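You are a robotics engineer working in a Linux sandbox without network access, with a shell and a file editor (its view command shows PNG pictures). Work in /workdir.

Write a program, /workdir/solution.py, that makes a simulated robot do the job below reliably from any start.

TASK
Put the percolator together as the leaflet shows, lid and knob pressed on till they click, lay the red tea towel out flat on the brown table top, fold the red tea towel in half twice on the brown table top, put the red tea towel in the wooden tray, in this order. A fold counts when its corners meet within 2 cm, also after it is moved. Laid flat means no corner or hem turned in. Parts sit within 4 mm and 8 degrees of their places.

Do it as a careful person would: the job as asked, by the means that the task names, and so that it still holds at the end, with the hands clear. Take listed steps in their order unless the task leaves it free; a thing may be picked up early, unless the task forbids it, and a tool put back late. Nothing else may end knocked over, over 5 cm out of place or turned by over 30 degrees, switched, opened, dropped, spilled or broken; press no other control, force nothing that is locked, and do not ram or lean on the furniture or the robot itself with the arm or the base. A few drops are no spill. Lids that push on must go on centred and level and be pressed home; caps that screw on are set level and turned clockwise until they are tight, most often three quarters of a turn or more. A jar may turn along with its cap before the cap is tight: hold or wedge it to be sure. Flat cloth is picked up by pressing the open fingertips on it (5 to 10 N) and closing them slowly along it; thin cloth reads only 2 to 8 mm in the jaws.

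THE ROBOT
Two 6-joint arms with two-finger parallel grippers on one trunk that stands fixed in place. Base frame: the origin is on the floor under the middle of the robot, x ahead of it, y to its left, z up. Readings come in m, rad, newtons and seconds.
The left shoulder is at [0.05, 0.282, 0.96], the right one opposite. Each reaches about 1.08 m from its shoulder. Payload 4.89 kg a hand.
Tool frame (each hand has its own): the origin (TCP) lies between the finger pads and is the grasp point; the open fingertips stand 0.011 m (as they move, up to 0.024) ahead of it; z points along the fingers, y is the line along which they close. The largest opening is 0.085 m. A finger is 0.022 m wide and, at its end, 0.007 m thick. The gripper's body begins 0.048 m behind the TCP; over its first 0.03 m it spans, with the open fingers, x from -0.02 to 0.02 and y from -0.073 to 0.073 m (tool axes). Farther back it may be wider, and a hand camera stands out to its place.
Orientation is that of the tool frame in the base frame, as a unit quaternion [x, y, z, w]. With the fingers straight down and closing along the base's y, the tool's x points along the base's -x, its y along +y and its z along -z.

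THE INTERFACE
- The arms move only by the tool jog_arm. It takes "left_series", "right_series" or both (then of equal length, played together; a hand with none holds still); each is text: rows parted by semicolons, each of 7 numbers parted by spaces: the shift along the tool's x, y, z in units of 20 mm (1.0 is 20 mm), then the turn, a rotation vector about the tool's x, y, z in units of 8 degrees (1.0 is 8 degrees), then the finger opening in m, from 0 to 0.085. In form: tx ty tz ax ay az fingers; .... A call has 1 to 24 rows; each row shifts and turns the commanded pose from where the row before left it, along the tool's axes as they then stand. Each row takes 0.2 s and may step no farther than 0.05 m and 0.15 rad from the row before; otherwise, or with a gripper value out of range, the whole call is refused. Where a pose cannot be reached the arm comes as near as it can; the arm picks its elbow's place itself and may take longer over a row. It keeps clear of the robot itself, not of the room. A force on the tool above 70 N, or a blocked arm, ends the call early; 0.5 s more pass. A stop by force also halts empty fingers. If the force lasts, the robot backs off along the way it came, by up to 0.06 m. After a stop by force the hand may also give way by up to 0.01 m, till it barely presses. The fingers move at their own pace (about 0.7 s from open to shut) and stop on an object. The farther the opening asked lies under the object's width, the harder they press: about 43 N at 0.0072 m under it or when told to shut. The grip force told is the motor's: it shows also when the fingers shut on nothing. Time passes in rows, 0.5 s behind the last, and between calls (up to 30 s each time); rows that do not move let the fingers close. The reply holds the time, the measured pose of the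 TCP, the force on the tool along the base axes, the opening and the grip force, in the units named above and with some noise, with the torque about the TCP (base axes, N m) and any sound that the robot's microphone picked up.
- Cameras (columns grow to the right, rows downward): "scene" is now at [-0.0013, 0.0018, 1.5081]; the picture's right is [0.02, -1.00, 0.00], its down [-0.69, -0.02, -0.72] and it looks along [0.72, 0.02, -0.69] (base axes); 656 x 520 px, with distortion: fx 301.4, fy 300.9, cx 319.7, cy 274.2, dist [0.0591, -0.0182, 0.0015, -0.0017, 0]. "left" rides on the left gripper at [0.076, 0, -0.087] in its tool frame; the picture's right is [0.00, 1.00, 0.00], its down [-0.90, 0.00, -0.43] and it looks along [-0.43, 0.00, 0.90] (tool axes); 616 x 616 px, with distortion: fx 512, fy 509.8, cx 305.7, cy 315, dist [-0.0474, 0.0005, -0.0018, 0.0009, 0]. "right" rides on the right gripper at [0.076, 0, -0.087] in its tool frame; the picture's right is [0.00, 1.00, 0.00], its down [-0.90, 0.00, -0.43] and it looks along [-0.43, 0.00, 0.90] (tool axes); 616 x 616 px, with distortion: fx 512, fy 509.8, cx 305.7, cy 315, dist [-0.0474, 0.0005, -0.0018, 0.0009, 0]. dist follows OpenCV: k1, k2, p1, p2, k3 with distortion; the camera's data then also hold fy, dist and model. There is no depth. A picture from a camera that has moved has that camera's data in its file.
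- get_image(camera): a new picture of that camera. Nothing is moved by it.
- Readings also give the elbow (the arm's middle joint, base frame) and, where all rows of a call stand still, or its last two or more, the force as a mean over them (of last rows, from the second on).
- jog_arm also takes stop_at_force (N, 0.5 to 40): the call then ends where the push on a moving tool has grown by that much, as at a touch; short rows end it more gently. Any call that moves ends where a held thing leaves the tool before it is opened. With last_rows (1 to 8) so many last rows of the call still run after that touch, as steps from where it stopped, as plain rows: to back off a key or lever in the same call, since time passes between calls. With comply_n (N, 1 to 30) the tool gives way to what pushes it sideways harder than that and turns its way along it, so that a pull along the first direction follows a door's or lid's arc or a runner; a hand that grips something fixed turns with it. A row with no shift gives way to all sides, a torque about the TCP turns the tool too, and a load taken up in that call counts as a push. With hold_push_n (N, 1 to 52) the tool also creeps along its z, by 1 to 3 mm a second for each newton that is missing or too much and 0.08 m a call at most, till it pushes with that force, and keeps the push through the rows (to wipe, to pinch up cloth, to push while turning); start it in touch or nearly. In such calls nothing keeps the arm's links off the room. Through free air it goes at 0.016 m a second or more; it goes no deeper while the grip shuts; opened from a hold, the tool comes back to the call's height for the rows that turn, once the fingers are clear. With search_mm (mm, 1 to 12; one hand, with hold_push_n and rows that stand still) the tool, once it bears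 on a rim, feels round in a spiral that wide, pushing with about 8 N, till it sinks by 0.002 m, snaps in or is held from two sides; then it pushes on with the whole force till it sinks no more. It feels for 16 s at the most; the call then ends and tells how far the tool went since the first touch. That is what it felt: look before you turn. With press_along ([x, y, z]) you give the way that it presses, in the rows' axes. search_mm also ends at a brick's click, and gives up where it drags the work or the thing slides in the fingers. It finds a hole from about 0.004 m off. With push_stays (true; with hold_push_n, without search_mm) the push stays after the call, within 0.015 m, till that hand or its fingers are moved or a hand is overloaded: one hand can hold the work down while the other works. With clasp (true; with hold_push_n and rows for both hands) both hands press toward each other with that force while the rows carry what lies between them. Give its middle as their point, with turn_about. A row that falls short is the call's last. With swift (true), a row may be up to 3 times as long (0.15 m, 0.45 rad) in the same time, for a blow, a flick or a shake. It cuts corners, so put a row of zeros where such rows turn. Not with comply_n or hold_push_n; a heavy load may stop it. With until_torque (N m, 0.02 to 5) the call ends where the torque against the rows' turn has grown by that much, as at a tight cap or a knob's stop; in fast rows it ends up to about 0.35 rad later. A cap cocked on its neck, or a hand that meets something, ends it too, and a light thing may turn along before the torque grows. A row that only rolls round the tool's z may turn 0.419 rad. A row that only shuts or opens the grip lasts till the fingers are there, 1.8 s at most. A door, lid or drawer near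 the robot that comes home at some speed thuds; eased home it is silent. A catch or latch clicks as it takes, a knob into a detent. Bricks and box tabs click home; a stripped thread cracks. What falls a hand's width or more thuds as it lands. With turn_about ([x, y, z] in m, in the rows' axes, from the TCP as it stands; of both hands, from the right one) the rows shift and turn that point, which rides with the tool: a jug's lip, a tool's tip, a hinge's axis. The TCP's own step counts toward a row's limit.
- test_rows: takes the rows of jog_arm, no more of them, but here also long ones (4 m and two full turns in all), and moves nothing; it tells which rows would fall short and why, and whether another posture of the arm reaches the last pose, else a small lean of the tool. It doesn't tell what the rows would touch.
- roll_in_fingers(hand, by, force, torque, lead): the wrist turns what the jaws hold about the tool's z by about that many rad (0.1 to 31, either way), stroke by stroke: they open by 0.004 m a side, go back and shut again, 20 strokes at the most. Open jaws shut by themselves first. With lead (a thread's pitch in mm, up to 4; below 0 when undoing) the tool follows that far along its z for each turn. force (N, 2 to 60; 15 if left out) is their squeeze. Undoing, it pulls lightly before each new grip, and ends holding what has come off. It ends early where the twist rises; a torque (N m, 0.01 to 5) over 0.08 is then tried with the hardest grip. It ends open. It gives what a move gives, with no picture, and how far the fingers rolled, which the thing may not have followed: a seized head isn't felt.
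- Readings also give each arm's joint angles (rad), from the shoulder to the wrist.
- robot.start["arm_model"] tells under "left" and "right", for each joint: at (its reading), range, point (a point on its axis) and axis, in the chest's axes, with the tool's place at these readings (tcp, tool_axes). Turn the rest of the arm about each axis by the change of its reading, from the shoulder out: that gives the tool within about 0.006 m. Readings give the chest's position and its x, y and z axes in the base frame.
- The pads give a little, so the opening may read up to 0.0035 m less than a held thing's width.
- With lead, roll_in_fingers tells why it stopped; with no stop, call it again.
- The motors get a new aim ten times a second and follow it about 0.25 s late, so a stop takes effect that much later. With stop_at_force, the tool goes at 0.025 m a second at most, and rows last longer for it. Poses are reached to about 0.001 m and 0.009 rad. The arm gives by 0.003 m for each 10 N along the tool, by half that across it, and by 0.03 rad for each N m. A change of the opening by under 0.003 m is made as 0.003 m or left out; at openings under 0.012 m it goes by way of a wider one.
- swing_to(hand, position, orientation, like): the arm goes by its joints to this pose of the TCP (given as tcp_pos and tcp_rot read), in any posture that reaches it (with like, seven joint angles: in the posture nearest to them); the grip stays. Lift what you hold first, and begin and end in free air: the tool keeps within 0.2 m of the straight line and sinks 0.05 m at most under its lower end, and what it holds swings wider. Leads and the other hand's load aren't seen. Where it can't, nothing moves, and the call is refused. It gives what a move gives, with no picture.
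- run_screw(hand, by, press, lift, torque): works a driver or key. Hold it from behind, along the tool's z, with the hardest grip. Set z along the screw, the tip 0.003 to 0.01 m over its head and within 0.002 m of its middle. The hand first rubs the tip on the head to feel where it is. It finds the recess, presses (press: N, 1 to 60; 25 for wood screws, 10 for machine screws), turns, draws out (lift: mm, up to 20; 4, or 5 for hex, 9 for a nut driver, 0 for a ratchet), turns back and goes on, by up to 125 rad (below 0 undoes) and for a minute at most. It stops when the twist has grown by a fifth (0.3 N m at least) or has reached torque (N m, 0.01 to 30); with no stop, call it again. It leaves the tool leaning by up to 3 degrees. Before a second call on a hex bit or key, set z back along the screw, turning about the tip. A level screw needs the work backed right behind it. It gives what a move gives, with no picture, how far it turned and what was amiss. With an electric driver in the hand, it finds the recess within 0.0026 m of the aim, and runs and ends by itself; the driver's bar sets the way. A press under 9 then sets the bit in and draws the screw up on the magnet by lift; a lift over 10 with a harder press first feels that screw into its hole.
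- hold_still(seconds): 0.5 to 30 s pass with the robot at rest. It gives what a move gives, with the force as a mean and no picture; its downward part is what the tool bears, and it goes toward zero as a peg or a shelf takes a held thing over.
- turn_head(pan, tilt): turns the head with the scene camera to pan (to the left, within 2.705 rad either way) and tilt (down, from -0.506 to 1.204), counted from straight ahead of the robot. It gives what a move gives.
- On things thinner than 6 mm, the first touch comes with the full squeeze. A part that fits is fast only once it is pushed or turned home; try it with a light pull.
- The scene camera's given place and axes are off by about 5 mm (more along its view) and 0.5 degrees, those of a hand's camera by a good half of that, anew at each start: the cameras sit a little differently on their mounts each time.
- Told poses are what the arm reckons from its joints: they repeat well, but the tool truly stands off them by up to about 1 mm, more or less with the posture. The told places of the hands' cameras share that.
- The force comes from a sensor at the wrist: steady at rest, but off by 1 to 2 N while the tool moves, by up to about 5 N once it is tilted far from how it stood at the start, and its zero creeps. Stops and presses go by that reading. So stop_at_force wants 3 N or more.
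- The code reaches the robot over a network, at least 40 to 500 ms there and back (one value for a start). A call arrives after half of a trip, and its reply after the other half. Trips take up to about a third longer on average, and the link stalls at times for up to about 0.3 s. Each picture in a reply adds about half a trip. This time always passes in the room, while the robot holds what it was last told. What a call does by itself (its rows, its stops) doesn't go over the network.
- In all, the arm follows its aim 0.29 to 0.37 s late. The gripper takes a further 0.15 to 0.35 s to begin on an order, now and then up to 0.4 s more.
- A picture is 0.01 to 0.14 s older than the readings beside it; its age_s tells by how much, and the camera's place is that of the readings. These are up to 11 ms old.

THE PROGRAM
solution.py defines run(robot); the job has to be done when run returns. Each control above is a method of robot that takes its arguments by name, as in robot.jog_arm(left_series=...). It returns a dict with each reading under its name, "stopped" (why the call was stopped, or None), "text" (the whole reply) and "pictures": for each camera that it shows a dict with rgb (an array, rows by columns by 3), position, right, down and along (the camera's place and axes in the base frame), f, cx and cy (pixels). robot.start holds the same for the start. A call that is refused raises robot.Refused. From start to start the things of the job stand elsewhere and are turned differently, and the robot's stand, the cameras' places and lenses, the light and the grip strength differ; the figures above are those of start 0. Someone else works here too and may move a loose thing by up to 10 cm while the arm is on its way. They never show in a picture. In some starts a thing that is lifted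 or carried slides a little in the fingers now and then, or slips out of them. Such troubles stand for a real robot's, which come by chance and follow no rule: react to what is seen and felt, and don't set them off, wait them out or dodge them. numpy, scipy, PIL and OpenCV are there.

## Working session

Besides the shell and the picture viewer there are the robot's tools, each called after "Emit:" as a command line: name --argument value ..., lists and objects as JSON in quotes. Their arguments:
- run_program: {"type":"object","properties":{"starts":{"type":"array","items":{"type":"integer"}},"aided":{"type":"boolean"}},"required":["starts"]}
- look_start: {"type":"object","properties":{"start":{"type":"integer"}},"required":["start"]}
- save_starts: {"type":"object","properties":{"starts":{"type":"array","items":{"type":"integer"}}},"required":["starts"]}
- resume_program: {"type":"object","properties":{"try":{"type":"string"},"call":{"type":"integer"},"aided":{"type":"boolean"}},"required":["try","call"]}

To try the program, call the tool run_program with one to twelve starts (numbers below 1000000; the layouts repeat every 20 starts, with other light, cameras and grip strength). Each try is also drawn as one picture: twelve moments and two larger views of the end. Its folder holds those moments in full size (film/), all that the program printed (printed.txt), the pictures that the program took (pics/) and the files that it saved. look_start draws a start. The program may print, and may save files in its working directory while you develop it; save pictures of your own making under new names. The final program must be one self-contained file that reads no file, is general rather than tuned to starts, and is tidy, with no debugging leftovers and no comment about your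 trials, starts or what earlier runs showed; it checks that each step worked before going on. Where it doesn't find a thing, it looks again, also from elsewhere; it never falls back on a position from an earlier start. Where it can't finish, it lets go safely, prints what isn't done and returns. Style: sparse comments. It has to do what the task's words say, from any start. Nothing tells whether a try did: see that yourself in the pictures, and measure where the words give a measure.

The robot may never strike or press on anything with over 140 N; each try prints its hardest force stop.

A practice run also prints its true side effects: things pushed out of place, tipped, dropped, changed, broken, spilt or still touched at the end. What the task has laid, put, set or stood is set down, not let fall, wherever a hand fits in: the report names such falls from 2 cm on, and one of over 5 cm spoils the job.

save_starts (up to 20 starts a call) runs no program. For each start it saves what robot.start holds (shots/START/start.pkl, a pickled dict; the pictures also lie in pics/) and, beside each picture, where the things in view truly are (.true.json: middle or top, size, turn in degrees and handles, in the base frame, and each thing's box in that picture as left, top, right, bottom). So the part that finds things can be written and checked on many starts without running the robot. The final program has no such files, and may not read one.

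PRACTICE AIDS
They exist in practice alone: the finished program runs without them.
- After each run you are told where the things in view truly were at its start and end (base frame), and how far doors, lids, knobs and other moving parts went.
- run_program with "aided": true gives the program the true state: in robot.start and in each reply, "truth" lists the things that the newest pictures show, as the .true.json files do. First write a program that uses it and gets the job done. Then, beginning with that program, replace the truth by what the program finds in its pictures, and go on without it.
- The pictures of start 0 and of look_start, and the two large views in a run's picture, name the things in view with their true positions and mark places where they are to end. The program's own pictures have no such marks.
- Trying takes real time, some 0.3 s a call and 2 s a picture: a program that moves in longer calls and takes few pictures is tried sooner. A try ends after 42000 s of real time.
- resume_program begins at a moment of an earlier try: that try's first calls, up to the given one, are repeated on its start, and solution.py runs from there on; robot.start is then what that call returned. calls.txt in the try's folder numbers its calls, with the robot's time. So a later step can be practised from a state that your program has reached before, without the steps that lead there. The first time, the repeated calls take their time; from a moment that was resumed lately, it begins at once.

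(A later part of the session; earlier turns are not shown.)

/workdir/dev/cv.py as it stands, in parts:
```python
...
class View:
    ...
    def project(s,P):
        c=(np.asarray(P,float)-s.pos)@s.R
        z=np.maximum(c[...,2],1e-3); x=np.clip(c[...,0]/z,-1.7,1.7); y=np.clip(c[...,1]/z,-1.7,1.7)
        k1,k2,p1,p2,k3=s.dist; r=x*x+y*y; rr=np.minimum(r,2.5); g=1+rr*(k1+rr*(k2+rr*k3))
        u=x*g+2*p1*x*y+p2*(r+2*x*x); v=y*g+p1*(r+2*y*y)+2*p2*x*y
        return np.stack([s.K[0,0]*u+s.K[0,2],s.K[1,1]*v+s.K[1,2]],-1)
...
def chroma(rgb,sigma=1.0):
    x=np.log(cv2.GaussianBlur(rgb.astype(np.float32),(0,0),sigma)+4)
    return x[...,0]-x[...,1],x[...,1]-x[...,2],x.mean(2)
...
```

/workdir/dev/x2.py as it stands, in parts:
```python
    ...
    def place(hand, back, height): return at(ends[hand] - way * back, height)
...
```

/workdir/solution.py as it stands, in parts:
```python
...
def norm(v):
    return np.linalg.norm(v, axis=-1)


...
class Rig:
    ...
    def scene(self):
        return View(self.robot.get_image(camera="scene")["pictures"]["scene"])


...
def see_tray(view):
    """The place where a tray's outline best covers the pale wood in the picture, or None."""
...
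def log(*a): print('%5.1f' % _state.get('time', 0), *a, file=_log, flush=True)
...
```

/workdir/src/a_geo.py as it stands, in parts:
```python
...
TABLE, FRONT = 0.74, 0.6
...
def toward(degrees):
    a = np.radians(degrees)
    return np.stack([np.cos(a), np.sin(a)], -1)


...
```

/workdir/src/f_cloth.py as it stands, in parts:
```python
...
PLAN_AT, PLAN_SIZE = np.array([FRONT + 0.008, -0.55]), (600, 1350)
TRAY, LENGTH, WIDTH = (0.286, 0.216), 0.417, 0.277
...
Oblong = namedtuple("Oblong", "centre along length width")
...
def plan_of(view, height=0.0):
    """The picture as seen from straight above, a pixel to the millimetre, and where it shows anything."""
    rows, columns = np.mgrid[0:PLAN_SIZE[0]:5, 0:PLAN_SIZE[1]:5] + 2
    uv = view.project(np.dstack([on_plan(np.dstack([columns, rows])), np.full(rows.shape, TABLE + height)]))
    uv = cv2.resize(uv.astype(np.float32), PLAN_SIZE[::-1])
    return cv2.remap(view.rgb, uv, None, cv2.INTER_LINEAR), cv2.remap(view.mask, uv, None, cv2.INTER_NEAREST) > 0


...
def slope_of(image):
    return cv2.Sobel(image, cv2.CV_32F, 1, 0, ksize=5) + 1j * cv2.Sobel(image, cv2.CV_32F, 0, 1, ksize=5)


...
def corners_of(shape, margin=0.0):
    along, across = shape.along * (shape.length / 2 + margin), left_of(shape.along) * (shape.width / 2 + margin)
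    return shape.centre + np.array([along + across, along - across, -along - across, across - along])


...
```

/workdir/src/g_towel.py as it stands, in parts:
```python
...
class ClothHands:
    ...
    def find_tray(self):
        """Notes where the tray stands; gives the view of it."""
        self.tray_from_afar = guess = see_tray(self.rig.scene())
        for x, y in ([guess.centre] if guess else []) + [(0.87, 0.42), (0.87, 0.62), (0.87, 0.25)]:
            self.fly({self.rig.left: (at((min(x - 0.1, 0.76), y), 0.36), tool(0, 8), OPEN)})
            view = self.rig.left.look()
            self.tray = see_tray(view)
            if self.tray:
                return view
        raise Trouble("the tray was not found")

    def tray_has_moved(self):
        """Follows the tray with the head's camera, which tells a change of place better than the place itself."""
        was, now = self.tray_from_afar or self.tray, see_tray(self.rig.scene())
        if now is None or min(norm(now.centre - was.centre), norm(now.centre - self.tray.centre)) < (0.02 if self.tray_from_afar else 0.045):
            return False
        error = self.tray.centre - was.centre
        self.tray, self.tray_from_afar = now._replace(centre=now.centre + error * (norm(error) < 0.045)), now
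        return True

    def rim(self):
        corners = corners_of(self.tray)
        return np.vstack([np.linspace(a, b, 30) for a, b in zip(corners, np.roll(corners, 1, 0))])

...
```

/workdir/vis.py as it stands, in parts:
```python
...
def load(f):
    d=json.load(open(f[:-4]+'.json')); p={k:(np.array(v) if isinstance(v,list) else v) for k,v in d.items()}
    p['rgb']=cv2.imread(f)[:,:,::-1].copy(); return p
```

```bash
cd /workdir && cat src/f_cloth.py; cat src/z_run.py; cat dev/y2.py; cat res2.py; cat full.sh
```

```text
# Seeing the towel and the tray

PLAN_AT, PLAN_SIZE = np.array([FRONT + 0.008, -0.55]), (600, 1350)
TRAY, LENGTH, WIDTH = (0.286, 0.216), 0.417, 0.277
Tip = namedtuple("Tip", "at edges angle score")
Sight = namedtuple("Sight", "mask seen whole centre tips")
Oblong = namedtuple("Oblong", "centre along length width")


def on_plan(pixels):
    return np.asarray(pixels, float)[..., ::-1] * 0.001 + PLAN_AT


def on_plan_box(lo, hi):
    return tuple(slice(*np.clip((np.array([a, b]) - origin) * 1000, 0, None).astype(int)) for a, b, origin in zip(lo, hi, PLAN_AT))


def plan_of(view, height=0.0):
    """The picture as seen from straight above, a pixel to the millimetre, and where it shows anything."""
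    rows, columns = np.mgrid[0:PLAN_SIZE[0]:5, 0:PLAN_SIZE[1]:5] + 2
    uv = view.project(np.dstack([on_plan(np.dstack([columns, rows])), np.full(rows.shape, TABLE + height)]))
    uv = cv2.resize(uv.astype(np.float32), PLAN_SIZE[::-1])
    return cv2.remap(view.rgb, uv, None, cv2.INTER_LINEAR), cv2.remap(view.mask, uv, None, cv2.INTER_NEAREST) > 0


def disk(radius):
    return cv2.getStructuringElement(cv2.MORPH_ELLIPSE, (2 * radius + 1, 2 * radius + 1))


def opened(mask, radius):
    return cv2.morphologyEx(mask.astype(np.uint8), cv2.MORPH_OPEN, disk(radius))


def contour(mask):
    return max(cv2.findContours(mask.astype(np.uint8), cv2.RETR_EXTERNAL, cv2.CHAIN_APPROX_NONE)[0], key=cv2.contourArea)


def filled(mask):
    return cv2.drawContours(np.zeros(mask.shape, np.uint8), [contour(mask)], 0, 1, -1) > 0


def against_wood(rgb, seen):
    """Redness, yellowness and lightness over those of the table top, and where that shows."""
    layers = np.array(chroma(rgb))
    wood = seen & (layers[1] - 0.3 * layers[0] > np.percentile((layers[1] - 0.3 * layers[0])[seen], 50))
    for _ in range(3):
        red, yellow, light = layers - np.median(layers[:, wood][:, ::7], 1)[:, None, None]
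        wood = seen & (np.abs(yellow - 0.3 * red) < 0.12) & (np.abs(red) < 0.17)
    return red, yellow, light, wood


def cloth_mask(rgb, seen):
    """The towel's red checks, and the pale stripes and hems beside them."""
    red, yellow, light, wood = against_wood(rgb, seen)
    hue = yellow - 0.3 * red
    checks = opened(seen & (red > 0.2) & (hue < -0.15) & (light > -0.6), 2)
    if checks.sum() < 600:
        return np.zeros_like(seen), red
    near = cv2.distanceTransform(1 - checks, cv2.DIST_L2, 3) < 28
    weight = np.where(near, 0.05, 1).astype(np.float32) * wood

    def spread(image):
        return cv2.resize(cv2.GaussianBlur(cv2.resize(image, None, fx=0.125, fy=0.125, interpolation=cv2.INTER_AREA), (0, 0), 4), PLAN_SIZE[::-1])

    cut = 0.55 * np.median(hue[checks > 0]) + 0.45 * spread(hue * weight) / (spread(weight) + 1e-6)
    mask = opened(seen & near & (hue < cut) & (red > -0.62) & ((light > -0.25) | (red > -0.1)), 1)
    count, labels = cv2.connectedComponents(cv2.morphologyEx(mask, cv2.MORPH_CLOSE, disk(2)))
    votes = np.bincount(labels[checks > 0], minlength=count)[1:]
    return (filled(labels == votes.argmax() + 1) if count > 1 else np.zeros_like(seen)), red


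def outline(mask):
    """Points a millimetre apart round the mask, in pixels."""
    c = ndi.gaussian_filter1d(contour(mask)[:, 0].astype(float), 1.2, axis=0, mode="wrap")
    c = np.vstack([c, c[:1]])
    t = np.r_[0, np.cumsum(norm(np.diff(c, axis=0)))]
    return np.stack([np.interp(np.arange(0, t[-1]), t, c[:, i]) for i in (0, 1)], 1)


def slope_of(image):
    return cv2.Sobel(image, cv2.CV_32F, 1, 0, ksize=5) + 1j * cv2.Sobel(image, cv2.CV_32F, 0, 1, ksize=5)


def weave_of(slopes):
    """The checks' direction as a complex number with four times its angle; the longer, the clearer it is."""
    return (np.abs(slopes) ** 2 * np.exp(4j * np.angle(slopes))).sum() / ((np.abs(slopes) ** 2).sum() + 1e-9)


def find_tips(mask, seen, redness):
    """The outline's sharp points, scored by how much they look like a corner of the weave."""
    c = outline(mask)
    before, after = unit(c - np.roll(c, 12, 0)), unit(np.roll(c, -12, 0) - c)
    bend = np.degrees(np.arctan2(np.sign(cross(c, np.roll(c, -1, 0)).sum()) * cross(before, after), (before * after).sum(1)))
    slope = slope_of(redness)
    inner = np.argwhere(cv2.erode(mask.astype(np.uint8), disk(4)))
    room = cv2.distanceTransform(seen.astype(np.uint8), cv2.DIST_L2, 3)
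    tips = []
    for i in np.flatnonzero((bend > 40) & (bend == ndi.maximum_filter1d(bend, 21, mode="wrap"))):
        sides = [c[(i + way * np.arange(5, 30)) % len(c)] for way in (1, -1)]
        middles = [side.mean(0) for side in sides]
        fits = [np.linalg.svd(side - middle, full_matrices=False) for side, middle in zip(sides, middles)]
        edges = [vt[0] * np.sign(vt[0] @ (middle - c[i])) for (_, _, vt), middle in zip(fits, middles)]
        angle = np.degrees(np.arccos(np.clip(edges[0] @ edges[1], -1, 1)))
        if not 15 < angle < 140 or room[int(c[i, 1]), int(c[i, 0])] < 8:
            continue
        point = middles[0] + edges[0] * cross(middles[1] - middles[0], edges[1]) / cross(*edges)
        blunt, wavy = norm(point - c[i]), max(s[1] for _, s, _ in fits) / 5
        weave = weave_of(slope[tuple(inner[norm(inner - c[i, ::-1]) < 48].T)])
        square = min((weave * np.exp(-4j * np.arctan2(e[1], e[0]))).real for e in edges)
        score = square - abs(angle - 90) / 40 - max(0, wavy - 0.3) / 2 - max(0, blunt - 2.5) / 8
        tips.append(Tip(on_plan(point if blunt < 6 else c[i]), [e[::-1] for e in edges], angle, score))
    return sorted(tips, key=lambda tip: -tip.score)


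def points_of(mask):
    return on_plan(np.argwhere(mask)[:, ::-1])


def blunt_tip(sight, way):
    """The towel's farthest point along this way, taken for a poor corner."""
    points = points_of(sight.mask)
    reach = points @ unit(way)
    return Tip(points[reach > reach.max() - 0.002].mean(0), list(toward(heading(way) + np.array([135, 225]))), 90, -0.5)


def see_towel(views, height=0.0):
    """What these views together show of the towel, or None."""
    mask, seen, redness = np.ones(PLAN_SIZE, bool), np.zeros(PLAN_SIZE, bool), np.zeros(PLAN_SIZE, np.float32)
    for view in views:
        rgb, shown = plan_of(view, height)
        cloth, red = cloth_mask(rgb, shown)
        mask &= cloth | ~shown
        seen |= shown
        redness[shown] = red[shown]
    mask = opened(mask & seen, 1)
    if mask.sum() < 1000:
        return None
    mask = filled(mask)
    whole = not (cv2.dilate(mask.astype(np.uint8), disk(3)) & ~seen).any()
    seen[0] = False
    return Sight(mask, seen, whole, on_plan(np.argwhere(mask).mean(0)[::-1]), find_tips(mask, seen, redness))


def oblong(mask):
    a, b, c, _ = on_plan(cv2.boxPoints(cv2.minAreaRect(contour(mask))))
    long, short = sorted((b - a, c - b), key=norm, reverse=True)
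    return Oblong((a + c) / 2, unit(long), norm(long), norm(short))


def corners_of(shape, margin=0.0):
    along, across = shape.along * (shape.length / 2 + margin), left_of(shape.along) * (shape.width / 2 + margin)
    return shape.centre + np.array([along + across, along - across, -along - across, across - along])


def has_moved(sight, view, spot):
    """Whether the towel's outline round this spot is no longer where it was seen."""
    rgb, shown = plan_of(view)
    near = on_plan_box(spot - 0.07, spot + 0.07)
    red, yellow, _ = chroma(rgb[near])
    was, both = sight.mask[near].astype(np.uint8), (shown & sight.seen)[near]
    hue = cv2.blur(yellow - 0.3 * red, (5, 5))
    inside, outside = hue[both & (cv2.erode(was, disk(12)) > 0)], hue[both & (cv2.dilate(was, disk(12)) == 0)]
    if min(len(inside), len(outside)) < 300:
        return False
    cut = (np.percentile(inside, 30) + np.percentile(outside, 70)) / 2
    wrong = max((inside > cut).mean(), (outside < cut).mean())
    log("moved?", round(wrong, 2), round(np.median(inside), 2), round(np.median(outside), 2), len(inside), len(outside))
    return wrong > 0.4


def midline(mask):
    """The near and the far end of the line that halves the towel, square to the two sides that it crosses."""
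    shape = oblong(mask)
    along = max((shape.along, -shape.along, left_of(shape.along), -left_of(shape.along)), key=lambda v: v[0])
    points = points_of(mask)
    centre = points.mean(0)
    u, v = (points - centre) @ along, (points - centre) @ left_of(along)
    inner, middle = np.abs(v) < v.max() - 0.02, u[np.abs(v) < 0.025]
    along = unit(along - np.polyfit(v[inner], u[inner], 1)[0] * left_of(along))
    return [centre + along * (middle.mean() + side * len(middle) * 1e-6 / 0.05 / 2) for side in (-1, 1)]


def span_at(mask, point, line, ahead):
    """The middle and the half of the towel's span across this line at the point, as measured a little ahead of it."""
    points = points_of(mask) - point
    across = points[np.abs(points @ line - ahead) < 0.01] @ left_of(line)
    return point + left_of(line) * across.mean(), len(across) * 1e-6 / 0.02 / 2


def share_shown(sight):
    return sight.mask.sum() * 1e-6 / LENGTH / WIDTH


def is_square(tip, least=-0.15):
    return tip.score > least and abs(tip.angle - 90) < 20


def four_corners(sight):
    """The tips at the near left, near right, far left and far right of a towel that lies mostly open from left to right, or None."""
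    shape = oblong(sight.mask)
    if share_shown(sight) < 0.6 or shape.length < 0.33 or abs(shape.along[1]) < 0.8:
        return None
    left = shape.along * np.sign(shape.along[1])
    blunt = [blunt_tip(sight, side * left + near * left_of(left)) for near in (1, -1) for side in (1, -1)]
    return [max([b] + [tip for tip in sight.tips if norm(tip.at - b.at) < 0.03], key=lambda tip: tip.score) for b in blunt]


def lies_flat(sight):
    """Whether the towel shows at its full size, square, and with four clean corners."""
    tips = sight.whole and four_corners(sight)
    if not tips:
        return False
    a, b, c, d = (tip.at for tip in tips)
    log("flat?", round(share_shown(sight), 3), norm([a - b, c - d, a - c, b - d, a - d, b - c]), [(round(t.angle), round(t.score, 2)) for t in tips], TRUTH("red tea towel"))
    return (share_shown(sight) > 0.94 and norm([a - b, c - d]).min() > LENGTH - 0.014 and norm([a - c, b - d]).min() > WIDTH - 0.014
            and abs(norm(a - d) - norm(b - c)) < 0.02 and all(is_square(tip, -0.45) for tip in tips))


def turned_in(sight, all_round):
    """For each near corner, or each of all four, that is turned in: the place where the outline ends there, and the way out."""
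    tips = four_corners(sight)
    if not tips or share_shown(sight) < 0.7:
        return []
    shape, points, found = oblong(sight.mask), points_of(sight.mask), []
    left = shape.along * np.sign(shape.along[1])
    for i, tip in enumerate(tips if all_round else tips[:2]):
        along, across = left * (1, -1)[i % 2], left_of(left) * (1, -1)[i // 2]
        corner = tip.at if is_square(tip) else shape.centre + along * shape.length / 2 + across * shape.width / 2
        short = [not is_square(tip) or is_square(other) and norm(tip.at - other.at) < size - 0.014
                 for other, size in ((tips[i ^ 1], LENGTH), (tips[i ^ 2], WIDTH * all_round))]
        out, inner = unit(along * short[0] + across * short[1]), corner - 0.02 * (along + across)
        line = (points - inner)[np.abs(cross(points - inner, out)) < 0.004] @ out
        if any(short) and len(line):
            found.append((inner + out * line.max(), out))
    return found


def reach_of(view, corner, out):
    """How far out from this place the sharp lines of the towel's outline and checks extend, as seen against the table."""
    offsets = np.dstack(np.mgrid[-100:101, -100:101]) * 0.0005
    uv = view.project(np.dstack([corner + offsets, np.full(offsets.shape[:2], TABLE)]))
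    sharp = (sample(norm(np.abs(slope_of(view.tone))), uv) > 65) & view.sees(uv) & (corner[0] + offsets[..., 0] > FRONT + 0.016)
    labels, _ = ndi.label(ndi.binary_dilation(sharp, iterations=2))
    towel = np.bincount(labels[sharp & (offsets @ out < -0.7 * norm(offsets))], minlength=1).argmax()
    return (offsets[sharp & (labels == towel)] @ out).max(initial=-0.05)


def lift_of(views, corner, out):
    """How high a corner stands, from how much farther out it seems to lie in a slanting view than in a steep one."""
    reaches = [reach_of(view, corner, out) for view in views]
    slants = [(corner - view.pos[:2]) @ out / (view.pos[2] - TABLE) for view in views]
    log("lift", corner, np.round(reaches, 4), np.round(slants, 2))
    return (reaches[1] - reaches[0]) / (slants[1] - slants[0])


def is_folded(sight, length, width, slack=0.0):
    """Whether the outline is a clean oblong of the size that the fold should leave."""
    shape = oblong(sight.mask)
    extra = np.array([shape.length - length, shape.width - width])
    fill = sight.mask.sum() * 1e-6 / shape.length / shape.width
    log("folded?", extra * 1000, round(fill, 3), SPANS(sight), TRUTH("red tea towel"), MEET())
    return sight.whole and -0.022 < extra.min() and extra.max() < 0.018 + slack and fill > 0.87 - slack / width


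def see_tray(view):
    """The place where a tray's outline best covers the pale wood in the picture, or None."""
    rgb, seen = plan_of(view, 0.02)
    red, yellow, light, _ = against_wood(rgb, seen)
    pale = np.clip((light - 0.2) * 8, -1, 1) * seen
    pale = cv2.resize(np.where((yellow - 0.3 * red > -0.14) & (red < 0.05), pale, np.minimum(pale, 0)).astype(np.float32),
                      None, fx=1 / 3, fy=1 / 3, interpolation=cv2.INTER_AREA)
    offsets = (np.dstack(np.mgrid[-70:71, -70:71])) * 0.003
    best, tray = 0.3, None
    for along in toward(np.arange(-90, 90, 3)):
        outside = np.maximum(np.abs(offsets @ along) - TRAY[0] / 2, np.abs(offsets @ left_of(along)) - TRAY[1] / 2)
        rim = np.where(np.abs(outside) < 0.025, -np.sign(outside), 0.2 * (outside < 0)).astype(np.float32)
        score = cv2.filter2D(pale, -1, rim / np.abs(rim).sum(), borderType=cv2.BORDER_CONSTANT)
        _, top, _, pixel = cv2.minMaxLoc(score)
        if top > best:
            best, tray = top, Oblong(on_plan(np.array(pixel) * 3 + 1), along, *TRAY)
    if tray is None:
        return None

    def moved(by):
        return Oblong(tray.centre + by[:2], toward(heading(tray.along) + np.degrees(by[2])), *TRAY)

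    def rim_edges(by):
        corners = corners_of(moved(by))
        points = np.vstack([np.linspace(a, b, 24)[2:-2] for a, b in zip(corners, np.roll(corners, 1, 0))])
        tangents = np.repeat(unit(np.roll(corners, 1, 0) - corners), 20, 0)
        return np.c_[points, np.full(80, TABLE + 0.034)], np.c_[tangents, np.zeros(80)], np.ones(80)

    by, share = fit_edges(view, rim_edges, np.zeros(3), [0.02, 0.02, 0.05], (18, 10, 5, 3))
    log("tray", tray.centre, best, moved(by), share)
    return moved(by) if share > 0.4 else tray


def edge_near(view, place, out):
    """How far out from this place the towel's edge lies, as the first sharp step that is met from outside; None if there is none."""
    steps = np.arange(0.04, -0.03, -0.0005)
    lines = place + steps[:, None] * out + np.linspace(-0.005, 0.005, 9)[:, None, None] * left_of(out)
    uv = view.project(np.dstack([lines, np.full(lines.shape[:2], TABLE + 0.003)]))
    tone = sample(view.tone, uv)
    sharp = (norm(tone[:, 2:] - tone[:, :-2]) > 1) & view.sees(uv[:, 2:]) & view.sees(uv[:, :-2])
    found = steps[2:][sharp.argmax(1)][sharp.any(1)]
    return np.median(found) if len(found) > 5 else None


def corner_near(view, guess, ahead, aside):
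    """The towel's corner that points ahead and aside, as a close view shows it near the guess; else the guess."""
    corner = guess
    for out, other, inset in ((ahead, aside, 0.022), (aside, ahead, 0.012), (ahead, aside, 0.012)):
        step = edge_near(view, corner - inset * other, out)
        if step is None:
            return guess
        corner = corner + step * out
    return corner


def run(robot):
    rig = Rig(robot)
    worker = percolator = Assembly(rig)
    undone = ["the percolator is put together", "the towel lies folded in the tray", "the percolator is back in its place"]
    try:
        percolator.run()
        home = percolator.make_room()
        log("STATE", percolator.places[POT.name].tolist(), percolator.spout)
        undone.pop(0)
        worker = Towel(rig, percolator.pot_posts())
        worker.run()
        undone.pop(0)
        worker.fly({})
        worker = percolator
        percolator.slide(home)
        print("Done.")
    except (Trouble, Again, robot.Refused) as why:
        print("Stopped: %s. Not done: %s." % (why, "; ".join(undone)))
        with suppress(Trouble, Again, robot.Refused):
            worker.put_down()
    with suppress(robot.Refused):
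        rig.glide({hand: [hand.leaning(at(hand.pos, max(hand.pos[2] - TABLE, 0.3)), hand.R)] for hand in (rig.left, rig.right)})
def run(robot):
    rig,pot,t=resumed(robot); t.centre=np.array([0.78,0.0]); t.laid_flat=True
    try:
        sight,under=t.spread(); log('under',under)
        t.fold_across(sight,under)
        t.fold_over(t.tug(t.check_fold(t.swivel(t.survey(), -1), WIDTH, LENGTH / 2), 0.024))
        sight = t.tug(t.check_fold(t.swivel(t.survey(), 1), LENGTH / 2, WIDTH / 2), 0.03)
        t.find_tray(); t.stow(sight); log('stowed',t.is_stowed())
    except (Again,Trouble) as why: log('STOP',why)
# res.py RUN devfile : builds solution.py for resume_program (embeds arm model, camera seats, pot and tray)
import sys,re
exec(open('lib.py').read())
run='runs/'+sys.argv[1]; n=int(run.split('start')[-1])%20
st=pickle.load(open('shots/%d/start.pkl'%n,'rb'))
seats={c:[a.tolist() for a in camera_seat(load(run+'/pics/000_%s.png'%c))] for c in('left','right')}

pot,spout='[0.85,-0.44,0.74]','0.0'
T=truth(n)['wooden tray inside']
def plain(o):
    if isinstance(o,dict): return {k:plain(v) for k,v in o.items()}
    return o.tolist() if hasattr(o,'tolist') else o
pre='''
_MODEL=%r
_SEATS=%r
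def resumed(robot):
    global camera_seat
    spy=Spy(robot); start=dict(robot.hold_still(seconds=0.5)); start['arm_model']=_MODEL; start['pictures']={'left':'left','right':'right'}
    spy.start=start; camera_seat=lambda c:[np.array(a) for a in _SEATS[c]]
    rig=Rig(spy)
    for h in (rig.left,rig.right): h.asked=min(OPEN,h.width) if h.width>0.009 else 0
    pot=Assembly(rig); pot.places[POT.name]=np.array(%s); pot.spout=%s; pot.done=list(PARTS)
    towel=Towel(rig,pot.pot_posts()); towel.tray=Oblong(np.array(%r),toward(%r),*TRAY); towel.centre=np.array([0.77,0.0])
    return rig,pot,towel
'''%(plain(st['arm_model']),seats,pot,spout,T['top'][:2],T['yaw']+90)
src=''.join(open(f).read() for f in sorted(glob.glob('src/[a-y]_*.py')))
open('solution.py','w').write(src+open('dev/dbg.py').read()+pre+open(sys.argv[2]).read())
#!/bin/bash
# full.sh CAP : dev build of the whole program
cd /workdir; cat src/[a-z]_*.py dev/dbg.py dev/r2.py > solution.py; echo "CAP=${1:-900}" >> solution.py; python3 -m pyflakes solution.py 2>/dev/null; python3 -c "import ast;ast.parse(open('solution.py').read())"
```

```bash
cd /workdir; cat t57.py; cat src/b_eye.py; ls runs | sed 's/_start.*//' | uniq -c | tail -15
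```

```text
from lib import *
TR={1000:(0.839,0.455,-89),1001:(0.926,0.482,-87),1002:(0.845,0.449,-118),1003:(0.886,0.357,-92),1004:(0.914,0.404,-111),1005:(0.859,0.425,-59),1007:(0.851,0.428,-120),1008:(0.937,0.469,-72),1009:(0.867,0.333,-89),1010:(0.936,0.412,-119),1011:(0.825,0.487,-70)}
for s,(x,y,a) in TR.items():
    d='runs/047_start%d/pics/'%s; seat=camera_seat(load(d+'000_left.png')); o=[]
    for f in sorted(glob.glob(d+'*.png'))[-16:]:
        if 'right' in f: continue
        v=View(load(f)) if 'scene' in f else hand_view(load(f),seat,OPEN)
        if 'left' in f and v.tool_pos[1]<0.25: continue
        t=see_tray(v)
        o.append('%s%s %s'%(f[-13:-10] if 'scene' in f else f[-12:-9],'S' if 'scene' in f else 'L',t and '(%d %d %d)'%(*((t.centre-(x,y))*1000).round(),round((heading(t.along)-a)%180-90))))
    print(s,*o)


# Cameras

MOUNT_AT = np.array([0.0764, 0.0, -0.0868])
MOUNT = turn(Y, -25.48) @ turn(UP, 90)


def sample(image, uv):
    flat = uv.reshape(-1, 2).astype(np.float32)
    grid = np.pad(flat, ((0, -len(flat) % 512), (0, 0))).reshape(-1, 512, 2)
    out = cv2.remap(image, grid, None, cv2.INTER_LINEAR, borderMode=cv2.BORDER_REPLICATE)
    return out.reshape(-1, *image.shape[2:])[:len(flat)].reshape(*uv.shape[:-1], *image.shape[2:])


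class View:
    def __init__(self, picture):
        self.rgb = np.ascontiguousarray(picture["rgb"])
        self.pos = np.array(picture["position"], float)
        self.R = Rot.from_matrix(np.array([picture[k] for k in ("right", "down", "along")], float).T).as_matrix()
        self.K = np.array([[picture["f"], 0, picture["cx"]], [0, picture.get("fy", picture["f"]), picture["cy"]], [0, 0, 1.0]])
        self.dist = np.array(picture.get("dist", np.zeros(5)), float)
        self.tone = cv2.GaussianBlur(np.sqrt(self.rgb.astype(np.float32) + 4), (0, 0), 0.8)
        self.mask = np.pad(np.full(np.subtract(self.rgb.shape[:2], 6), 255, np.uint8), 3)

    def project(self, points):
        c = (np.asarray(points, float) - self.pos) @ self.R
        x, y = (np.clip(c[..., i] / np.maximum(c[..., 2], 1e-3), -1.7, 1.7) for i in (0, 1))
        k1, k2, p1, p2, k3 = self.dist
        r = x * x + y * y
        near = np.minimum(r, 2.5)
        gain = 1 + near * (k1 + near * (k2 + near * k3))
        u, v = x * gain + 2 * p1 * x * y + p2 * (r + 2 * x * x), y * gain + p1 * (r + 2 * y * y) + 2 * p2 * x * y
        return np.stack([self.K[0, 0] * u + self.K[0, 2], self.K[1, 1] * v + self.K[1, 2]], -1)

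    def sees(self, uv):
        return sample(self.mask, uv) > 200

    def hide(self, points, margin=0):
        hull = cv2.convexHull(self.project(points).round().astype(np.int32))
        cv2.fillConvexPoly(self.mask, hull, 0)
        if margin:
            cv2.polylines(self.mask, [hull], True, 0, 2 * margin)

    def without(self, points):
        view = copy(self)
        view.mask = self.mask.copy()
        view.hide(points, 2)
        return view

    def normals(self, points, tangents):
        uv = self.project(points)
        return uv, -left_of(unit(self.project(points + 1e-4 * tangents) - uv))

    def steps(self, uv, normals, polarity, span=0.7):
        d = sample(self.tone, uv + normals * span) - sample(self.tone, uv - normals * span)
        return np.where(polarity == 0, np.sqrt((d * d).mean(-1)), np.maximum(0, polarity * d.mean(-1)))


def fit_edges(view, model, guess, spread, reaches=(5, 3, 1.5, 1.5)):
    """Moves a model's edges (points, tangents, polarities) onto the picture's; gives its parameters and the share found."""
    x, spread, share = np.array(guess, float), np.array(spread, float), 0.0
    for reach in reaches:
        points, tangents, polarity = model(x)
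        uv, n = view.normals(points, tangents)
        off = np.arange(-reach - 0.5, reach + 0.51, 0.5)
        s = view.steps(uv[:, None] + off[:, None] * n[:, None], n[:, None], polarity[:, None])
        peak = (s[:, 1:-1] >= s[:, :-2]) & (s[:, 1:-1] > s[:, 2:])
        i, k = np.arange(len(s)), (peak * s[:, 1:-1] * np.exp(-0.5 * (off[1:-1] / reach) ** 2)).argmax(1) + 1
        before, top, after = s[i, k - 1], s[i, k], s[i, k + 1]
        seen = view.sees(uv)
        good = seen & peak[i, k - 1] & (top > 0.2)
        if good.sum() < 8:
            return x, 0.0
        aim = uv + (off[k] + 0.25 * good * (before - after) / np.minimum(before - 2 * top + after, -1e-6))[:, None] * n

        def miss(y):
            return ((view.project(model(y)[0]) - aim) * n).sum(1)

        J = np.stack([(miss(x + e * 1e-3) - miss(x)) * 1e3 for e in np.diag(spread)], 1)
        for _ in range(6):
            r = miss(x)
            w = good * np.minimum(top, 0.8) / (1 + (r / (0.35 * reach)) ** 2) ** 2
            x = x - spread * np.linalg.solve(J.T @ (J * w[:, None]) + np.eye(len(x)), J.T @ (w * r) + (x - guess) / spread)
        share = (good & (np.abs(miss(x)) < 1.0)).sum() / max(seen.sum(), 0.4 * len(seen))
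    return x, share


def pad_edges():
    """The edges of the open finger pads, in the tool frame."""
    face, joint, back, near, far, tip, heel, nose = 0.0425, 0.04397, 0.04909, 0.011, -0.01086, 0.01093, -0.0265, 0.00913
    lines = [((near, joint, -0.0245), (near, joint, 0.004), -1, 16), ((near, back, 0.004), (near, back, -0.0245), 0, 16),
             ((far, face, -0.0245), (far, face, 0.004), 1, 16), ((-0.005, face, tip), (0.005, face, tip), 1, 8),
             ((near, 0.048, heel), (near, 0.045, heel), -1, 8), ((0.01, 0.0435, nose), (0.01, 0.048, nose), 0, 8)]
    rows = [(*(p * [1, side, 1]), *(unit(np.subtract(b, a)) * [1, side, 1]), polarity * side)
            for side in (1, -1) for a, b, polarity, count in lines for p in np.linspace(a, b, count)]
    return np.array(rows)[:, :3], np.array(rows)[:, 3:6], np.array(rows)[:, 6]


def camera_seat(picture):
    """Where the hand's camera truly sits on the tool, from where it sees the open pads; None if they don't show well."""
    view = View(picture)
    view.pos, view.R = MOUNT_AT, MOUNT
    points, tangents, polarity = pad_edges()
    grid = np.arange(-0.0108, 0.011, 0.0006)
    shifts = np.stack(np.meshgrid(grid, grid, grid[::2]), -1).reshape(-1, 3)
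    _, n = view.normals(points, tangents)
    score = np.minimum(view.steps(view.project(points[::3] + shifts[:, None]), n[::3], polarity[::3], 2.0), 1.2).mean(1)
    x, share = fit_edges(view, lambda y: (Rot.from_rotvec(y[3:]).apply(points) + y[:3], tangents, polarity),
                         np.r_[shifts[score.argmax()], 0, -0.0032, 0], [0.01] * 3 + [0.005] * 3)
    back = turn(Y, -0.18) @ Rot.from_rotvec(-x[3:]).as_matrix()
    return (back @ (MOUNT_AT - x[:3]), back @ MOUNT) if share > 0.75 else None


def box(xs, ys, zs):
    return np.array([(x, y, z) for x in xs for y in ys for z in zs])


def hand_view(picture, seat, width):
    view = View(picture)
    view.tool_R = view.R @ MOUNT.T
    view.tool_pos = view.pos - view.tool_R @ MOUNT_AT
    view.pos, view.R = view.tool_pos + view.tool_R @ seat[0], view.tool_R @ seat[1]
    y, tip = width / 2, tip_ahead(width)
    pad = box((-0.011, 0.011), (y, y + 0.0066), (tip - 0.002, tip - 0.038))
    link = np.vstack([box((-0.007, 0.007), (y + 0.006, y + 0.013), [tip - 0.007]),
                      box((-0.013, 0.013), (y + 0.002, y + 0.016), (tip - 0.036, tip - 0.07))])
    knuckle = np.vstack([box((-0.014, 0.014), (y + 0.01, y + 0.033), [tip - 0.045]), box((-0.014, 0.014), (y + 0.01, 0.07), [-0.058])])
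    for side in (1, -1):
        for piece in (pad, link, knuckle):
            view.hide(view.tool_pos + (piece * [1, side, 1]) @ view.tool_R.T, 4)
    return view


def chroma(rgb, blur=1.0):
    x = np.log(cv2.GaussianBlur(rgb.astype(np.float32), (0, 0), blur) + 4)
    return x[..., 0] - x[..., 1], x[..., 1] - x[..., 2], x.mean(2)
      1 035
      1 036
     12 037
      1 038
      1 039
      1 040
      1 041
     12 042
     12 043
     12 044
     12 045
      8 046
     12 047
      1 048
      1 049
```

```bash
cd /workdir && ls runs/047_start1001 runs/043_start136; grep -h "^.*tray " runs/043_start136/log.txt | head -12; cat dev/dbg.py | head -70
```

```text
runs/043_start136:
calls.txt
film.png
log.txt
printed.txt
solution.py

runs/047_start1001:
calls.txt
film
film.png
pics
printed.txt
solution.py
182.6 tray [0.885 0.351] 0.6749071478843689 Oblong(centre=array([0.8689, 0.3463]), along=array([0.9034, 0.4289]), length=0.286, width=0.216) 0.7
188.0 tray [0.909 0.357] 0.7452632784843445 Oblong(centre=array([0.8898, 0.3608]), along=array([0.902 , 0.4318]), length=0.286, width=0.216) 0.55
979.8 tray [0.885 0.348] 0.6596430540084839 Oblong(centre=array([0.8689, 0.3465]), along=array([0.9023, 0.4312]), length=0.286, width=0.216) 0.7125
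985.6 tray [0.909 0.357] 0.7462285757064819 Oblong(centre=array([0.8899, 0.3609]), along=array([0.9021, 0.4315]), length=0.286, width=0.216) 0.5125


np.set_printoptions(precision=4, suppress=True, linewidth=200)
_log = open('log.txt', 'w')
_state = {}
def log(*a): print('%5.1f' % _state.get('time', 0), *a, file=_log, flush=True)
_N={'pot':'percolator pot','pump stem':'pump stem','basket':'grounds basket','spreader disc':'spreader disc','lid':'percolator lid','knob':'lid knob'}
def TRUTH(s):
    t=_state.get('truth',{}).get(_N.get(getattr(s,'name',None),s))
    return t and {k:t[k] for k in(('own_corners','lies_open','top_z') if 'own_corners' in t else ('centre','tilt','foot_top_z')) if k in t}
CAP=9e9
class Cap(Exception): pass
class Spy:
    def __init__(s, robot): s._r=robot; s.start=robot.start; s.Refused=robot.Refused; s.n=0
    def __getattr__(s, k):
        f=getattr(s._r,k)
        def g(**kw):
            if _state.get('time',0)>CAP: raise Cap()
            r=f(**kw); s.n+=1
            if 'time' in r: _state['time']=r['time']
            for t in r.get('truth') or []: _state.setdefault('truth',{})[t['name']]=t
            if k=='get_image': log('  pic',s.n,kw['camera'])
            else:
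                ex=[l[:160] for l in r['text'].split('\n') if l and not l.startswith(('stops so far','left_','right_','time','chest','head','left joints','right joints'))]
                if ex: log('  !!',s.n,ex)
            return r
        return g
def SHOT(what, hands):
    for h in hands: h.look()
    log(what, [(h.pos, round(h.width * 1000, 1), h.force.round(0)) for h in hands], TRUTH("red tea towel"), MEET())
def SCENE(what, hands):
    hands=list(hands); hands[0].rig.scene()
    log(what, [(h.pos, round(h.width * 1000, 1)) for h in hands], TRUTH("red tea towel"), MEET())
def MEET():
    t=TRUTH("red tea towel")
    if not t: return ''
    k=np.array(t['own_corners']); d=norm(k[:,None]-k)[np.triu_indices(4,1)]
    return 'MEET %s'%np.sort(d*1000).round().astype(int) if d.min()<0.04 else ''
def SPANS(sight):
    near, far = midline(sight.mask); line = unit(far - near); side = left_of(line); mid = (near + far) / 2
    w = [2 * span_at(sight.mask, p, line, a)[1] for p, a in ((near, 0.025), (mid, 0), (far, -0.025))]
    d = [2 * span_at(sight.mask, mid, side, a)[1] for a in (w[1] / 2 - 0.028, 0, 0.028 - w[1] / 2)]
    return 'W', np.round(np.array(w) * 1000), 'D', np.round(np.array(d) * 1000)
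if 'Again' in globals(): Again.__init__=lambda s,*a:(log('AGAIN',*a),Exception.__init__(s,*a))[1]
```

```bash
cd /workdir && for d in runs/04[23]_start* runs/037_start*; do echo -n "$d: "; grep -h " tray \[" $d/log.txt | sed -E 's/.*centre=array\(\[([^]]*)\].*/(\1)/' | tr -d ' ' | tr '\n' ' '; echo; done; grep -c "towel was moved" runs/04[23]_start*/log.txt | grep -v ":0"
```

```text
runs/042_start124: (0.8738,0.4414) (0.9133,0.4035) 
runs/042_start125: (0.8304,0.4183) (0.8538,0.4233) (0.8306,0.4185) (0.854,0.4229) (0.8305,0.4184) (0.833,0.4135) (0.8536,0.4231) 
runs/042_start126: (0.8848,0.5176) (0.9345,0.4944) (0.9113,0.4919) (0.9306,0.4955) (0.9011,0.4701) (0.9011,0.47) (0.901,0.4702) (0.9304,0.4941) 
runs/042_start127: (0.8285,0.4204) (0.8472,0.4285) (0.8285,0.4202) (0.8471,0.4286) (0.8284,0.4199) (0.8873,0.4269) (0.8485,0.4273) 
runs/042_start128: (0.9127,0.4604) (0.9316,0.4689) (0.9131,0.4593) (0.9314,0.4686) (0.913,0.4595) (0.9139,0.4551) (0.931,0.4686) 
runs/042_start129: (0.8424,0.3203) (0.874,0.3316) (0.8426,0.3203) (0.8742,0.3316) (0.8422,0.3195) (0.8423,0.3137) (0.874,0.3315) 
runs/042_start130: (0.9128,0.4105) (0.9289,0.4112) (0.9127,0.4099) (0.929,0.4115) 
runs/042_start131: (0.7957,0.4865) (0.8203,0.487) (0.7958,0.4865) (0.82,0.4869) (0.7956,0.4865) (0.7976,0.4796) (0.8201,0.4871) 
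runs/042_start132: (0.9015,0.4094) (0.9294,0.4264) (0.9019,0.4097) (0.9293,0.4263) (0.9014,0.4094) (0.9022,0.4073) (0.9293,0.4261) 
runs/042_start133: (0.7934,0.4593) (0.8195,0.4625) (0.7937,0.4596) (0.8194,0.4624) (0.7934,0.4593) (0.8503,0.4716) (0.8228,0.4618) 
runs/042_start134: (0.8157,0.3705) (0.847,0.3746) (0.8157,0.3705) (0.8467,0.3753) (0.8157,0.3704) (0.8155,0.3701) (0.8471,0.3747) 
runs/042_start135: (0.7884,0.4445) (0.8076,0.4333) (0.7884,0.4445) (0.8075,0.4332) (0.7882,0.4444) (0.8218,0.4289) (0.8108,0.4336) 
runs/043_start136: (0.8689,0.3463) (0.8898,0.3608) (0.8689,0.3465) (0.8899,0.3609) 
runs/043_start137: (0.8017,0.3923) (0.8289,0.4016) (0.8016,0.397) (0.8299,0.4017) (0.8017,0.3921) (0.8012,0.3906) (0.829,0.402) 
runs/043_start138: (0.8041,0.4356) (0.839,0.4615) (0.8074,0.4504) (0.8339,0.4627) (0.8042,0.4357) (0.8164,0.463) (0.8388,0.4615) 
runs/043_start139: (0.8728,0.531) (0.8974,0.5255) (0.8728,0.5311) (0.9039,0.5278) (0.8725,0.531) (0.8758,0.5218) (0.8977,0.5248) 
runs/043_start140: (0.8147,0.4465) (0.8452,0.4546) (0.8149,0.4461) (0.8452,0.4546) (0.8148,0.4465) (0.815,0.4357) (0.8449,0.4539) 
runs/043_start141: (0.8861,0.4629) (0.9318,0.4823) (0.8866,0.4635) (0.9324,0.4824) (0.8865,0.4628) (0.8862,0.458) (0.9319,0.4824) 
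runs/043_start142: (0.8194,0.4389) (0.8406,0.4507) (0.8195,0.4391) (0.8406,0.451) (0.8193,0.4388) (0.8797,0.4465) (0.843,0.4498) 
runs/043_start143: (0.8692,0.3629) (0.8928,0.3562) (0.8693,0.3644) (0.8909,0.3565) (0.8695,0.3625) (0.8694,0.3611) (0.8934,0.356) 
runs/043_start144: (0.8826,0.4458) (0.9055,0.4061) (0.9031,0.4006) (0.9051,0.4057) (0.9028,0.4005) (0.9587,0.3717) (0.9052,0.4039) 
runs/043_start145: (0.8326,0.4162) (0.8523,0.424) (0.8323,0.4161) (0.8522,0.424) (0.8323,0.4161) (0.8348,0.4111) (0.8523,0.4239) 
runs/043_start146: (0.8996,0.4629) (0.9285,0.4944) (0.9096,0.4832) (0.9285,0.496) (0.8998,0.4627) (0.8999,0.4626) (0.8998,0.4628) (0.9282,0.4945) 
runs/043_start147: (0.8342,0.4057) (0.8469,0.4278) (0.8478,0.4148) (0.8478,0.4284) (0.8341,0.4058) (0.8342,0.4057) (0.8509,0.4101) (0.8477,0.428) 
runs/037_start112: (0.9096,0.4156) (0.9342,0.4285) (0.9297,0.4269) (0.9092,0.4154) (0.95,0.4374) (0.95,0.4374) 
runs/037_start113: (0.8024,0.4517) (0.8174,0.4612) (0.8179,0.4615) (0.8022,0.4515) (0.8182,0.4611) 
runs/037_start114: (0.8109,0.3801) (0.8455,0.3741) 
runs/037_start115: (0.784,0.4211) (0.8092,0.4345) 
runs/037_start116: (0.8801,0.3476) (0.8885,0.363) (0.8915,0.3647) (0.8799,0.3475) (0.889,0.3634) 
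runs/037_start117: (0.8046,0.3972) (0.8303,0.4018) 
runs/037_start118: (0.8243,0.4541) (0.8384,0.4591) 
runs/037_start119: (0.8704,0.5155) (0.8968,0.5274) 
runs/037_start120: (0.8192,0.4547) (0.8458,0.4559) (0.8479,0.456) (0.8196,0.4557) 
runs/037_start121: (0.8937,0.4903) (0.9302,0.4811) (0.93,0.4811) (0.8935,0.4907) (0.8934,0.4907) (0.9289,0.4809) 
runs/037_start122: 
runs/037_start123: (0.8631,0.3654) (0.8912,0.3575) 
```

```bash
cd /workdir && cat lib.py && python3 - <<'E'
import re
p='src/f_cloth.py'; s=open(p).read()
s=s.replace('''def edge_near(view, place, out):''','''def shift_of(tray, before, now):
    """How far the tray's rim has gone between two pictures from the same place."""
    rim = cv2.polylines(np.zeros(PLAN_SIZE, np.uint8), [((corners_of(tray) - PLAN_AT) * 1000).astype(np.int32)[:, ::-1]], True, 1, 70)
    slopes = [slope_of(chroma(plan_of(view, 0.02)[0])[2]) for view in (before, now)]
    first, second = (np.fft.fft2(slope / np.maximum(np.abs(slope), 3) * weight) for slope, weight in zip(slopes, (rim, 1)))
    match = np.roll(np.fft.ifft2(second * first.conj()).real, 110, (0, 1))[:221, :221]
    return (np.array(np.unravel_index(match.argmax(), match.shape)) - 110) * 0.001


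def edge_near(view, place, out):''')
open(p,'w').write(s)
E
cat > t58.py <<'E'
from lib import *
TR={1000:(0.839,0.455,-89),1001:(0.926,0.482,-87),1002:(0.845,0.449,-118),1003:(0.886,0.357,-92),1004:(0.914,0.404,-111),1005:(0.859,0.425,-59),1007:(0.851,0.428,-120),1008:(0.937,0.469,-72),1009:(0.867,0.333,-89),1010:(0.936,0.412,-119),1011:(0.825,0.487,-70)}
import lib
for s,(x,y,a) in TR.items():
    d='runs/047_start%d/pics/'%s
    fs=[f for f in sorted(glob.glob(d+'*.png'))[-16:] if 'scene' in f]
    vs=[View(load(f)) for f in fs]
    tray=Oblong(np.array([x,y]),toward(a+90),*TRAY)
    o=[(shift_of(tray,vs[0],v)*1000).round() for v in vs[1:]]
    # emulated move: paint the tray elsewhere in the second picture
    e=[]
    for mv in ((0.05,0.03),(0,-0.09),(-0.02,0.01)):
        v=copy(vs[1]); c=corners_of(tray,0.012)
        hull=lambda c:cv2.convexHull(np.vstack([v.project(np.c_[c,np.full(4,TABLE+h)]) for h in(0,0.036)]).astype(np.int32))
        m=cv2.fillConvexPoly(np.zeros(v.rgb.shape[:2],np.uint8),hull(c),1)
        H=cv2.getPerspectiveTransform(*(v.project(np.c_[q,np.full(4,TABLE+0.02)]).astype(np.float32) for q in(c,c+mv)))
        w=cv2.warpPerspective(vs[0].rgb,H,v.rgb.shape[1::-1]); wm=cv2.warpPerspective(m,H,v.rgb.shape[1::-1])
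        occ=np.abs(vs[0].rgb.astype(int)-vs[1].rgb).max(2)>35
        base=cv2.inpaint(v.rgb,m,3,cv2.INPAINT_TELEA); base[wm>0]=w[wm>0]; base[occ]=vs[1].rgb[occ]; v.rgb=base
        e.append((shift_of(tray,vs[0],v)*1000).round())
    print(s,[f[-13:-10] for f in fs],*o,'|',*e)
E
python3 t58.py
```

```text
import glob,pickle,time,sys,os,json
for f in sorted(glob.glob('/workdir/src/[a-y]_*.py')): exec(compile(open(f).read(),f,'exec'))
def log(*a): pass
from vis import load; from mont import mont; from truthlib import truth
np.set_printoptions(precision=4, suppress=True, linewidth=170)
def dots(im,uv,s,col=(0,0,255),r=1):
    for p in uv.reshape(-1,2): cv2.circle(im,tuple(((p+.5)*s-.5).round().astype(int)),r,col,-1)
def picfile(run,n):
    import re
    ns=[int(m) for m in re.findall(r'  pic (\d+) ',open('runs/%s/log.txt'%run).read())]
    return [f for f in sorted(glob.glob('runs/%s/pics/*.png'%run)) if '/000_' not in f][ns.index(int(n))]
1000 ['320', '331', '336'] [0. 0.] [0. 0.] | [50. 30.] [  0. -90.] [-20.  10.]
1001 ['296', '308', '313'] [0. 0.] [0. 0.] | [50. 30.] [  0. -90.] [-20.  10.]
1002 ['325', '336', '341'] [0. 0.] [0. 0.] | [50. 30.] [  0. -90.] [-20.  10.]
1003 ['531', '542', '547'] [0. 0.] [ 0. -1.] | [50. 30.] [  0. -90.] [-20.  10.]
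1004 ['379', '390', '395'] [0. 0.] [ 0. -1.] | [50. 30.] [ -1. -90.] [-20.  10.]
1005 ['255', '267', '272'] [0. 0.] [0. 0.] | [50. 30.] [  0. -90.] [-20.  10.]
1007 ['349', '360', '365'] [0. 0.] [0. 0.] | [50. 30.] [  0. -90.] [-20.  10.]
1008 ['323', '334', '339'] [0. 0.] [0. 0.] | [50. 30.] [ -1. -90.] [-20.  10.]
1009 ['415', '426', '431'] [0. 0.] [0. 0.] | [50. 30.] [  0. -90.] [-20.  10.]
1010 ['272', '284', '287', '292'] [0. 0.] [0. 0.] [0. 0.] | [50. 30.] [  0. -90.] [-20.  10.]
1011 ['496', '507', '512'] [0. 0.] [ 0. -1.] | [50. 30.] [  0. -90.] [-19.  10.]
```

```bash
cd /workdir && python3 - <<'E'
p='src/g_towel.py'; s=open(p).read()
s=s.replace('''        self.tray_from_afar = guess = see_tray(self.rig.scene())
''','''        self.tray_from_afar = self.rig.scene()
        guess = see_tray(self.tray_from_afar)
''')
a=s.index('    def tray_has_moved(self):'); b=s.index('    def rim(self):')
s=s[:a]+'''    def tray_has_moved(self):
        """Follows the tray with the head's camera, which tells a change of place better than the place itself."""
        view = self.rig.scene()
        shift = shift_of(self.tray, self.tray_from_afar, view)
        log("tray shift", shift)
        self.tray, self.tray_from_afar = self.tray._replace(centre=self.tray.centre + shift), view
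        return norm(shift) > 0.005

'''+s[b:]
open(p,'w').write(s)
E
python3 res2.py 047_start1001 dev/y2.py; echo "PATIENCE=520" >> solution.py; python3 -m pyflakes solution.py | head; sed -n 186,190p runs/047_start1001/calls.txt | cut -c1-150
```

```text
186 385.0 s jog_arm
187 385.3 s get_image
188 385.6 s get_image
189 388.9 s jog_arm
190 389.1 s get_image
python3.13: No module named pyflakes
```

Emit:
resume_program --try "047_start1001" --call 188 --aided true

```text
start 1001: the program ran to its end; ended at 633 s after 140 calls; force stops 0; side effects: none; picture: runs/050_start1001/film.png
truly, at the start (base frame, m): percolator pot middle [0.89, -0.154, 0.802], turned 15.0 degrees; pump stem middle [0.679, -0.368, 0.798], turned 80.0 degrees; grounds basket middle [0.731, -0.15, 0.759], turned -109.0 degrees; spreader disc middle [0.725, -0.057, 0.747], turned 97.0 degrees; percolator lid middle [0.926, -0.351, 0.754], turned 108.0 degrees; lid knob middle [0.683, -0.253, 0.753], turned 30.0 degrees; red tea towel middle [0.915, 0.123, 0.758], its own corners [[0.814, 0.126, 0.741], [0.916, 0.17, 0.741], [1.091, 0.172, 0.741], [0.908, 0.026, 0.741]], 29% lying open; brown table top top [0.91, 0.1, 0.74], turned -90.0 degrees; wooden tray inside top [0.926, 0.482, 0.744], turned -87.0 degrees
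truly, at the end (base frame, m): percolator pot middle [0.851, -0.461, 0.802], turned 15.0 degrees; percolator lid middle [0.849, -0.462, 0.873], turned 122.0 degrees; lid knob middle [0.849, -0.462, 0.89], turned 33.0 degrees; red tea towel middle [0.924, 0.486, 0.748], its own corners [[0.829, 0.555, 0.745], [0.83, 0.546, 0.763], [0.828, 0.554, 0.748], [0.826, 0.553, 0.747]], 26% lying open; brown table top top [0.91, 0.1, 0.74], turned -90.0 degrees; wooden tray inside top [0.926, 0.482, 0.744], turned -87.0 degrees; wooden tray middle [0.926, 0.482, 0.755], turned -87.0 degrees
```

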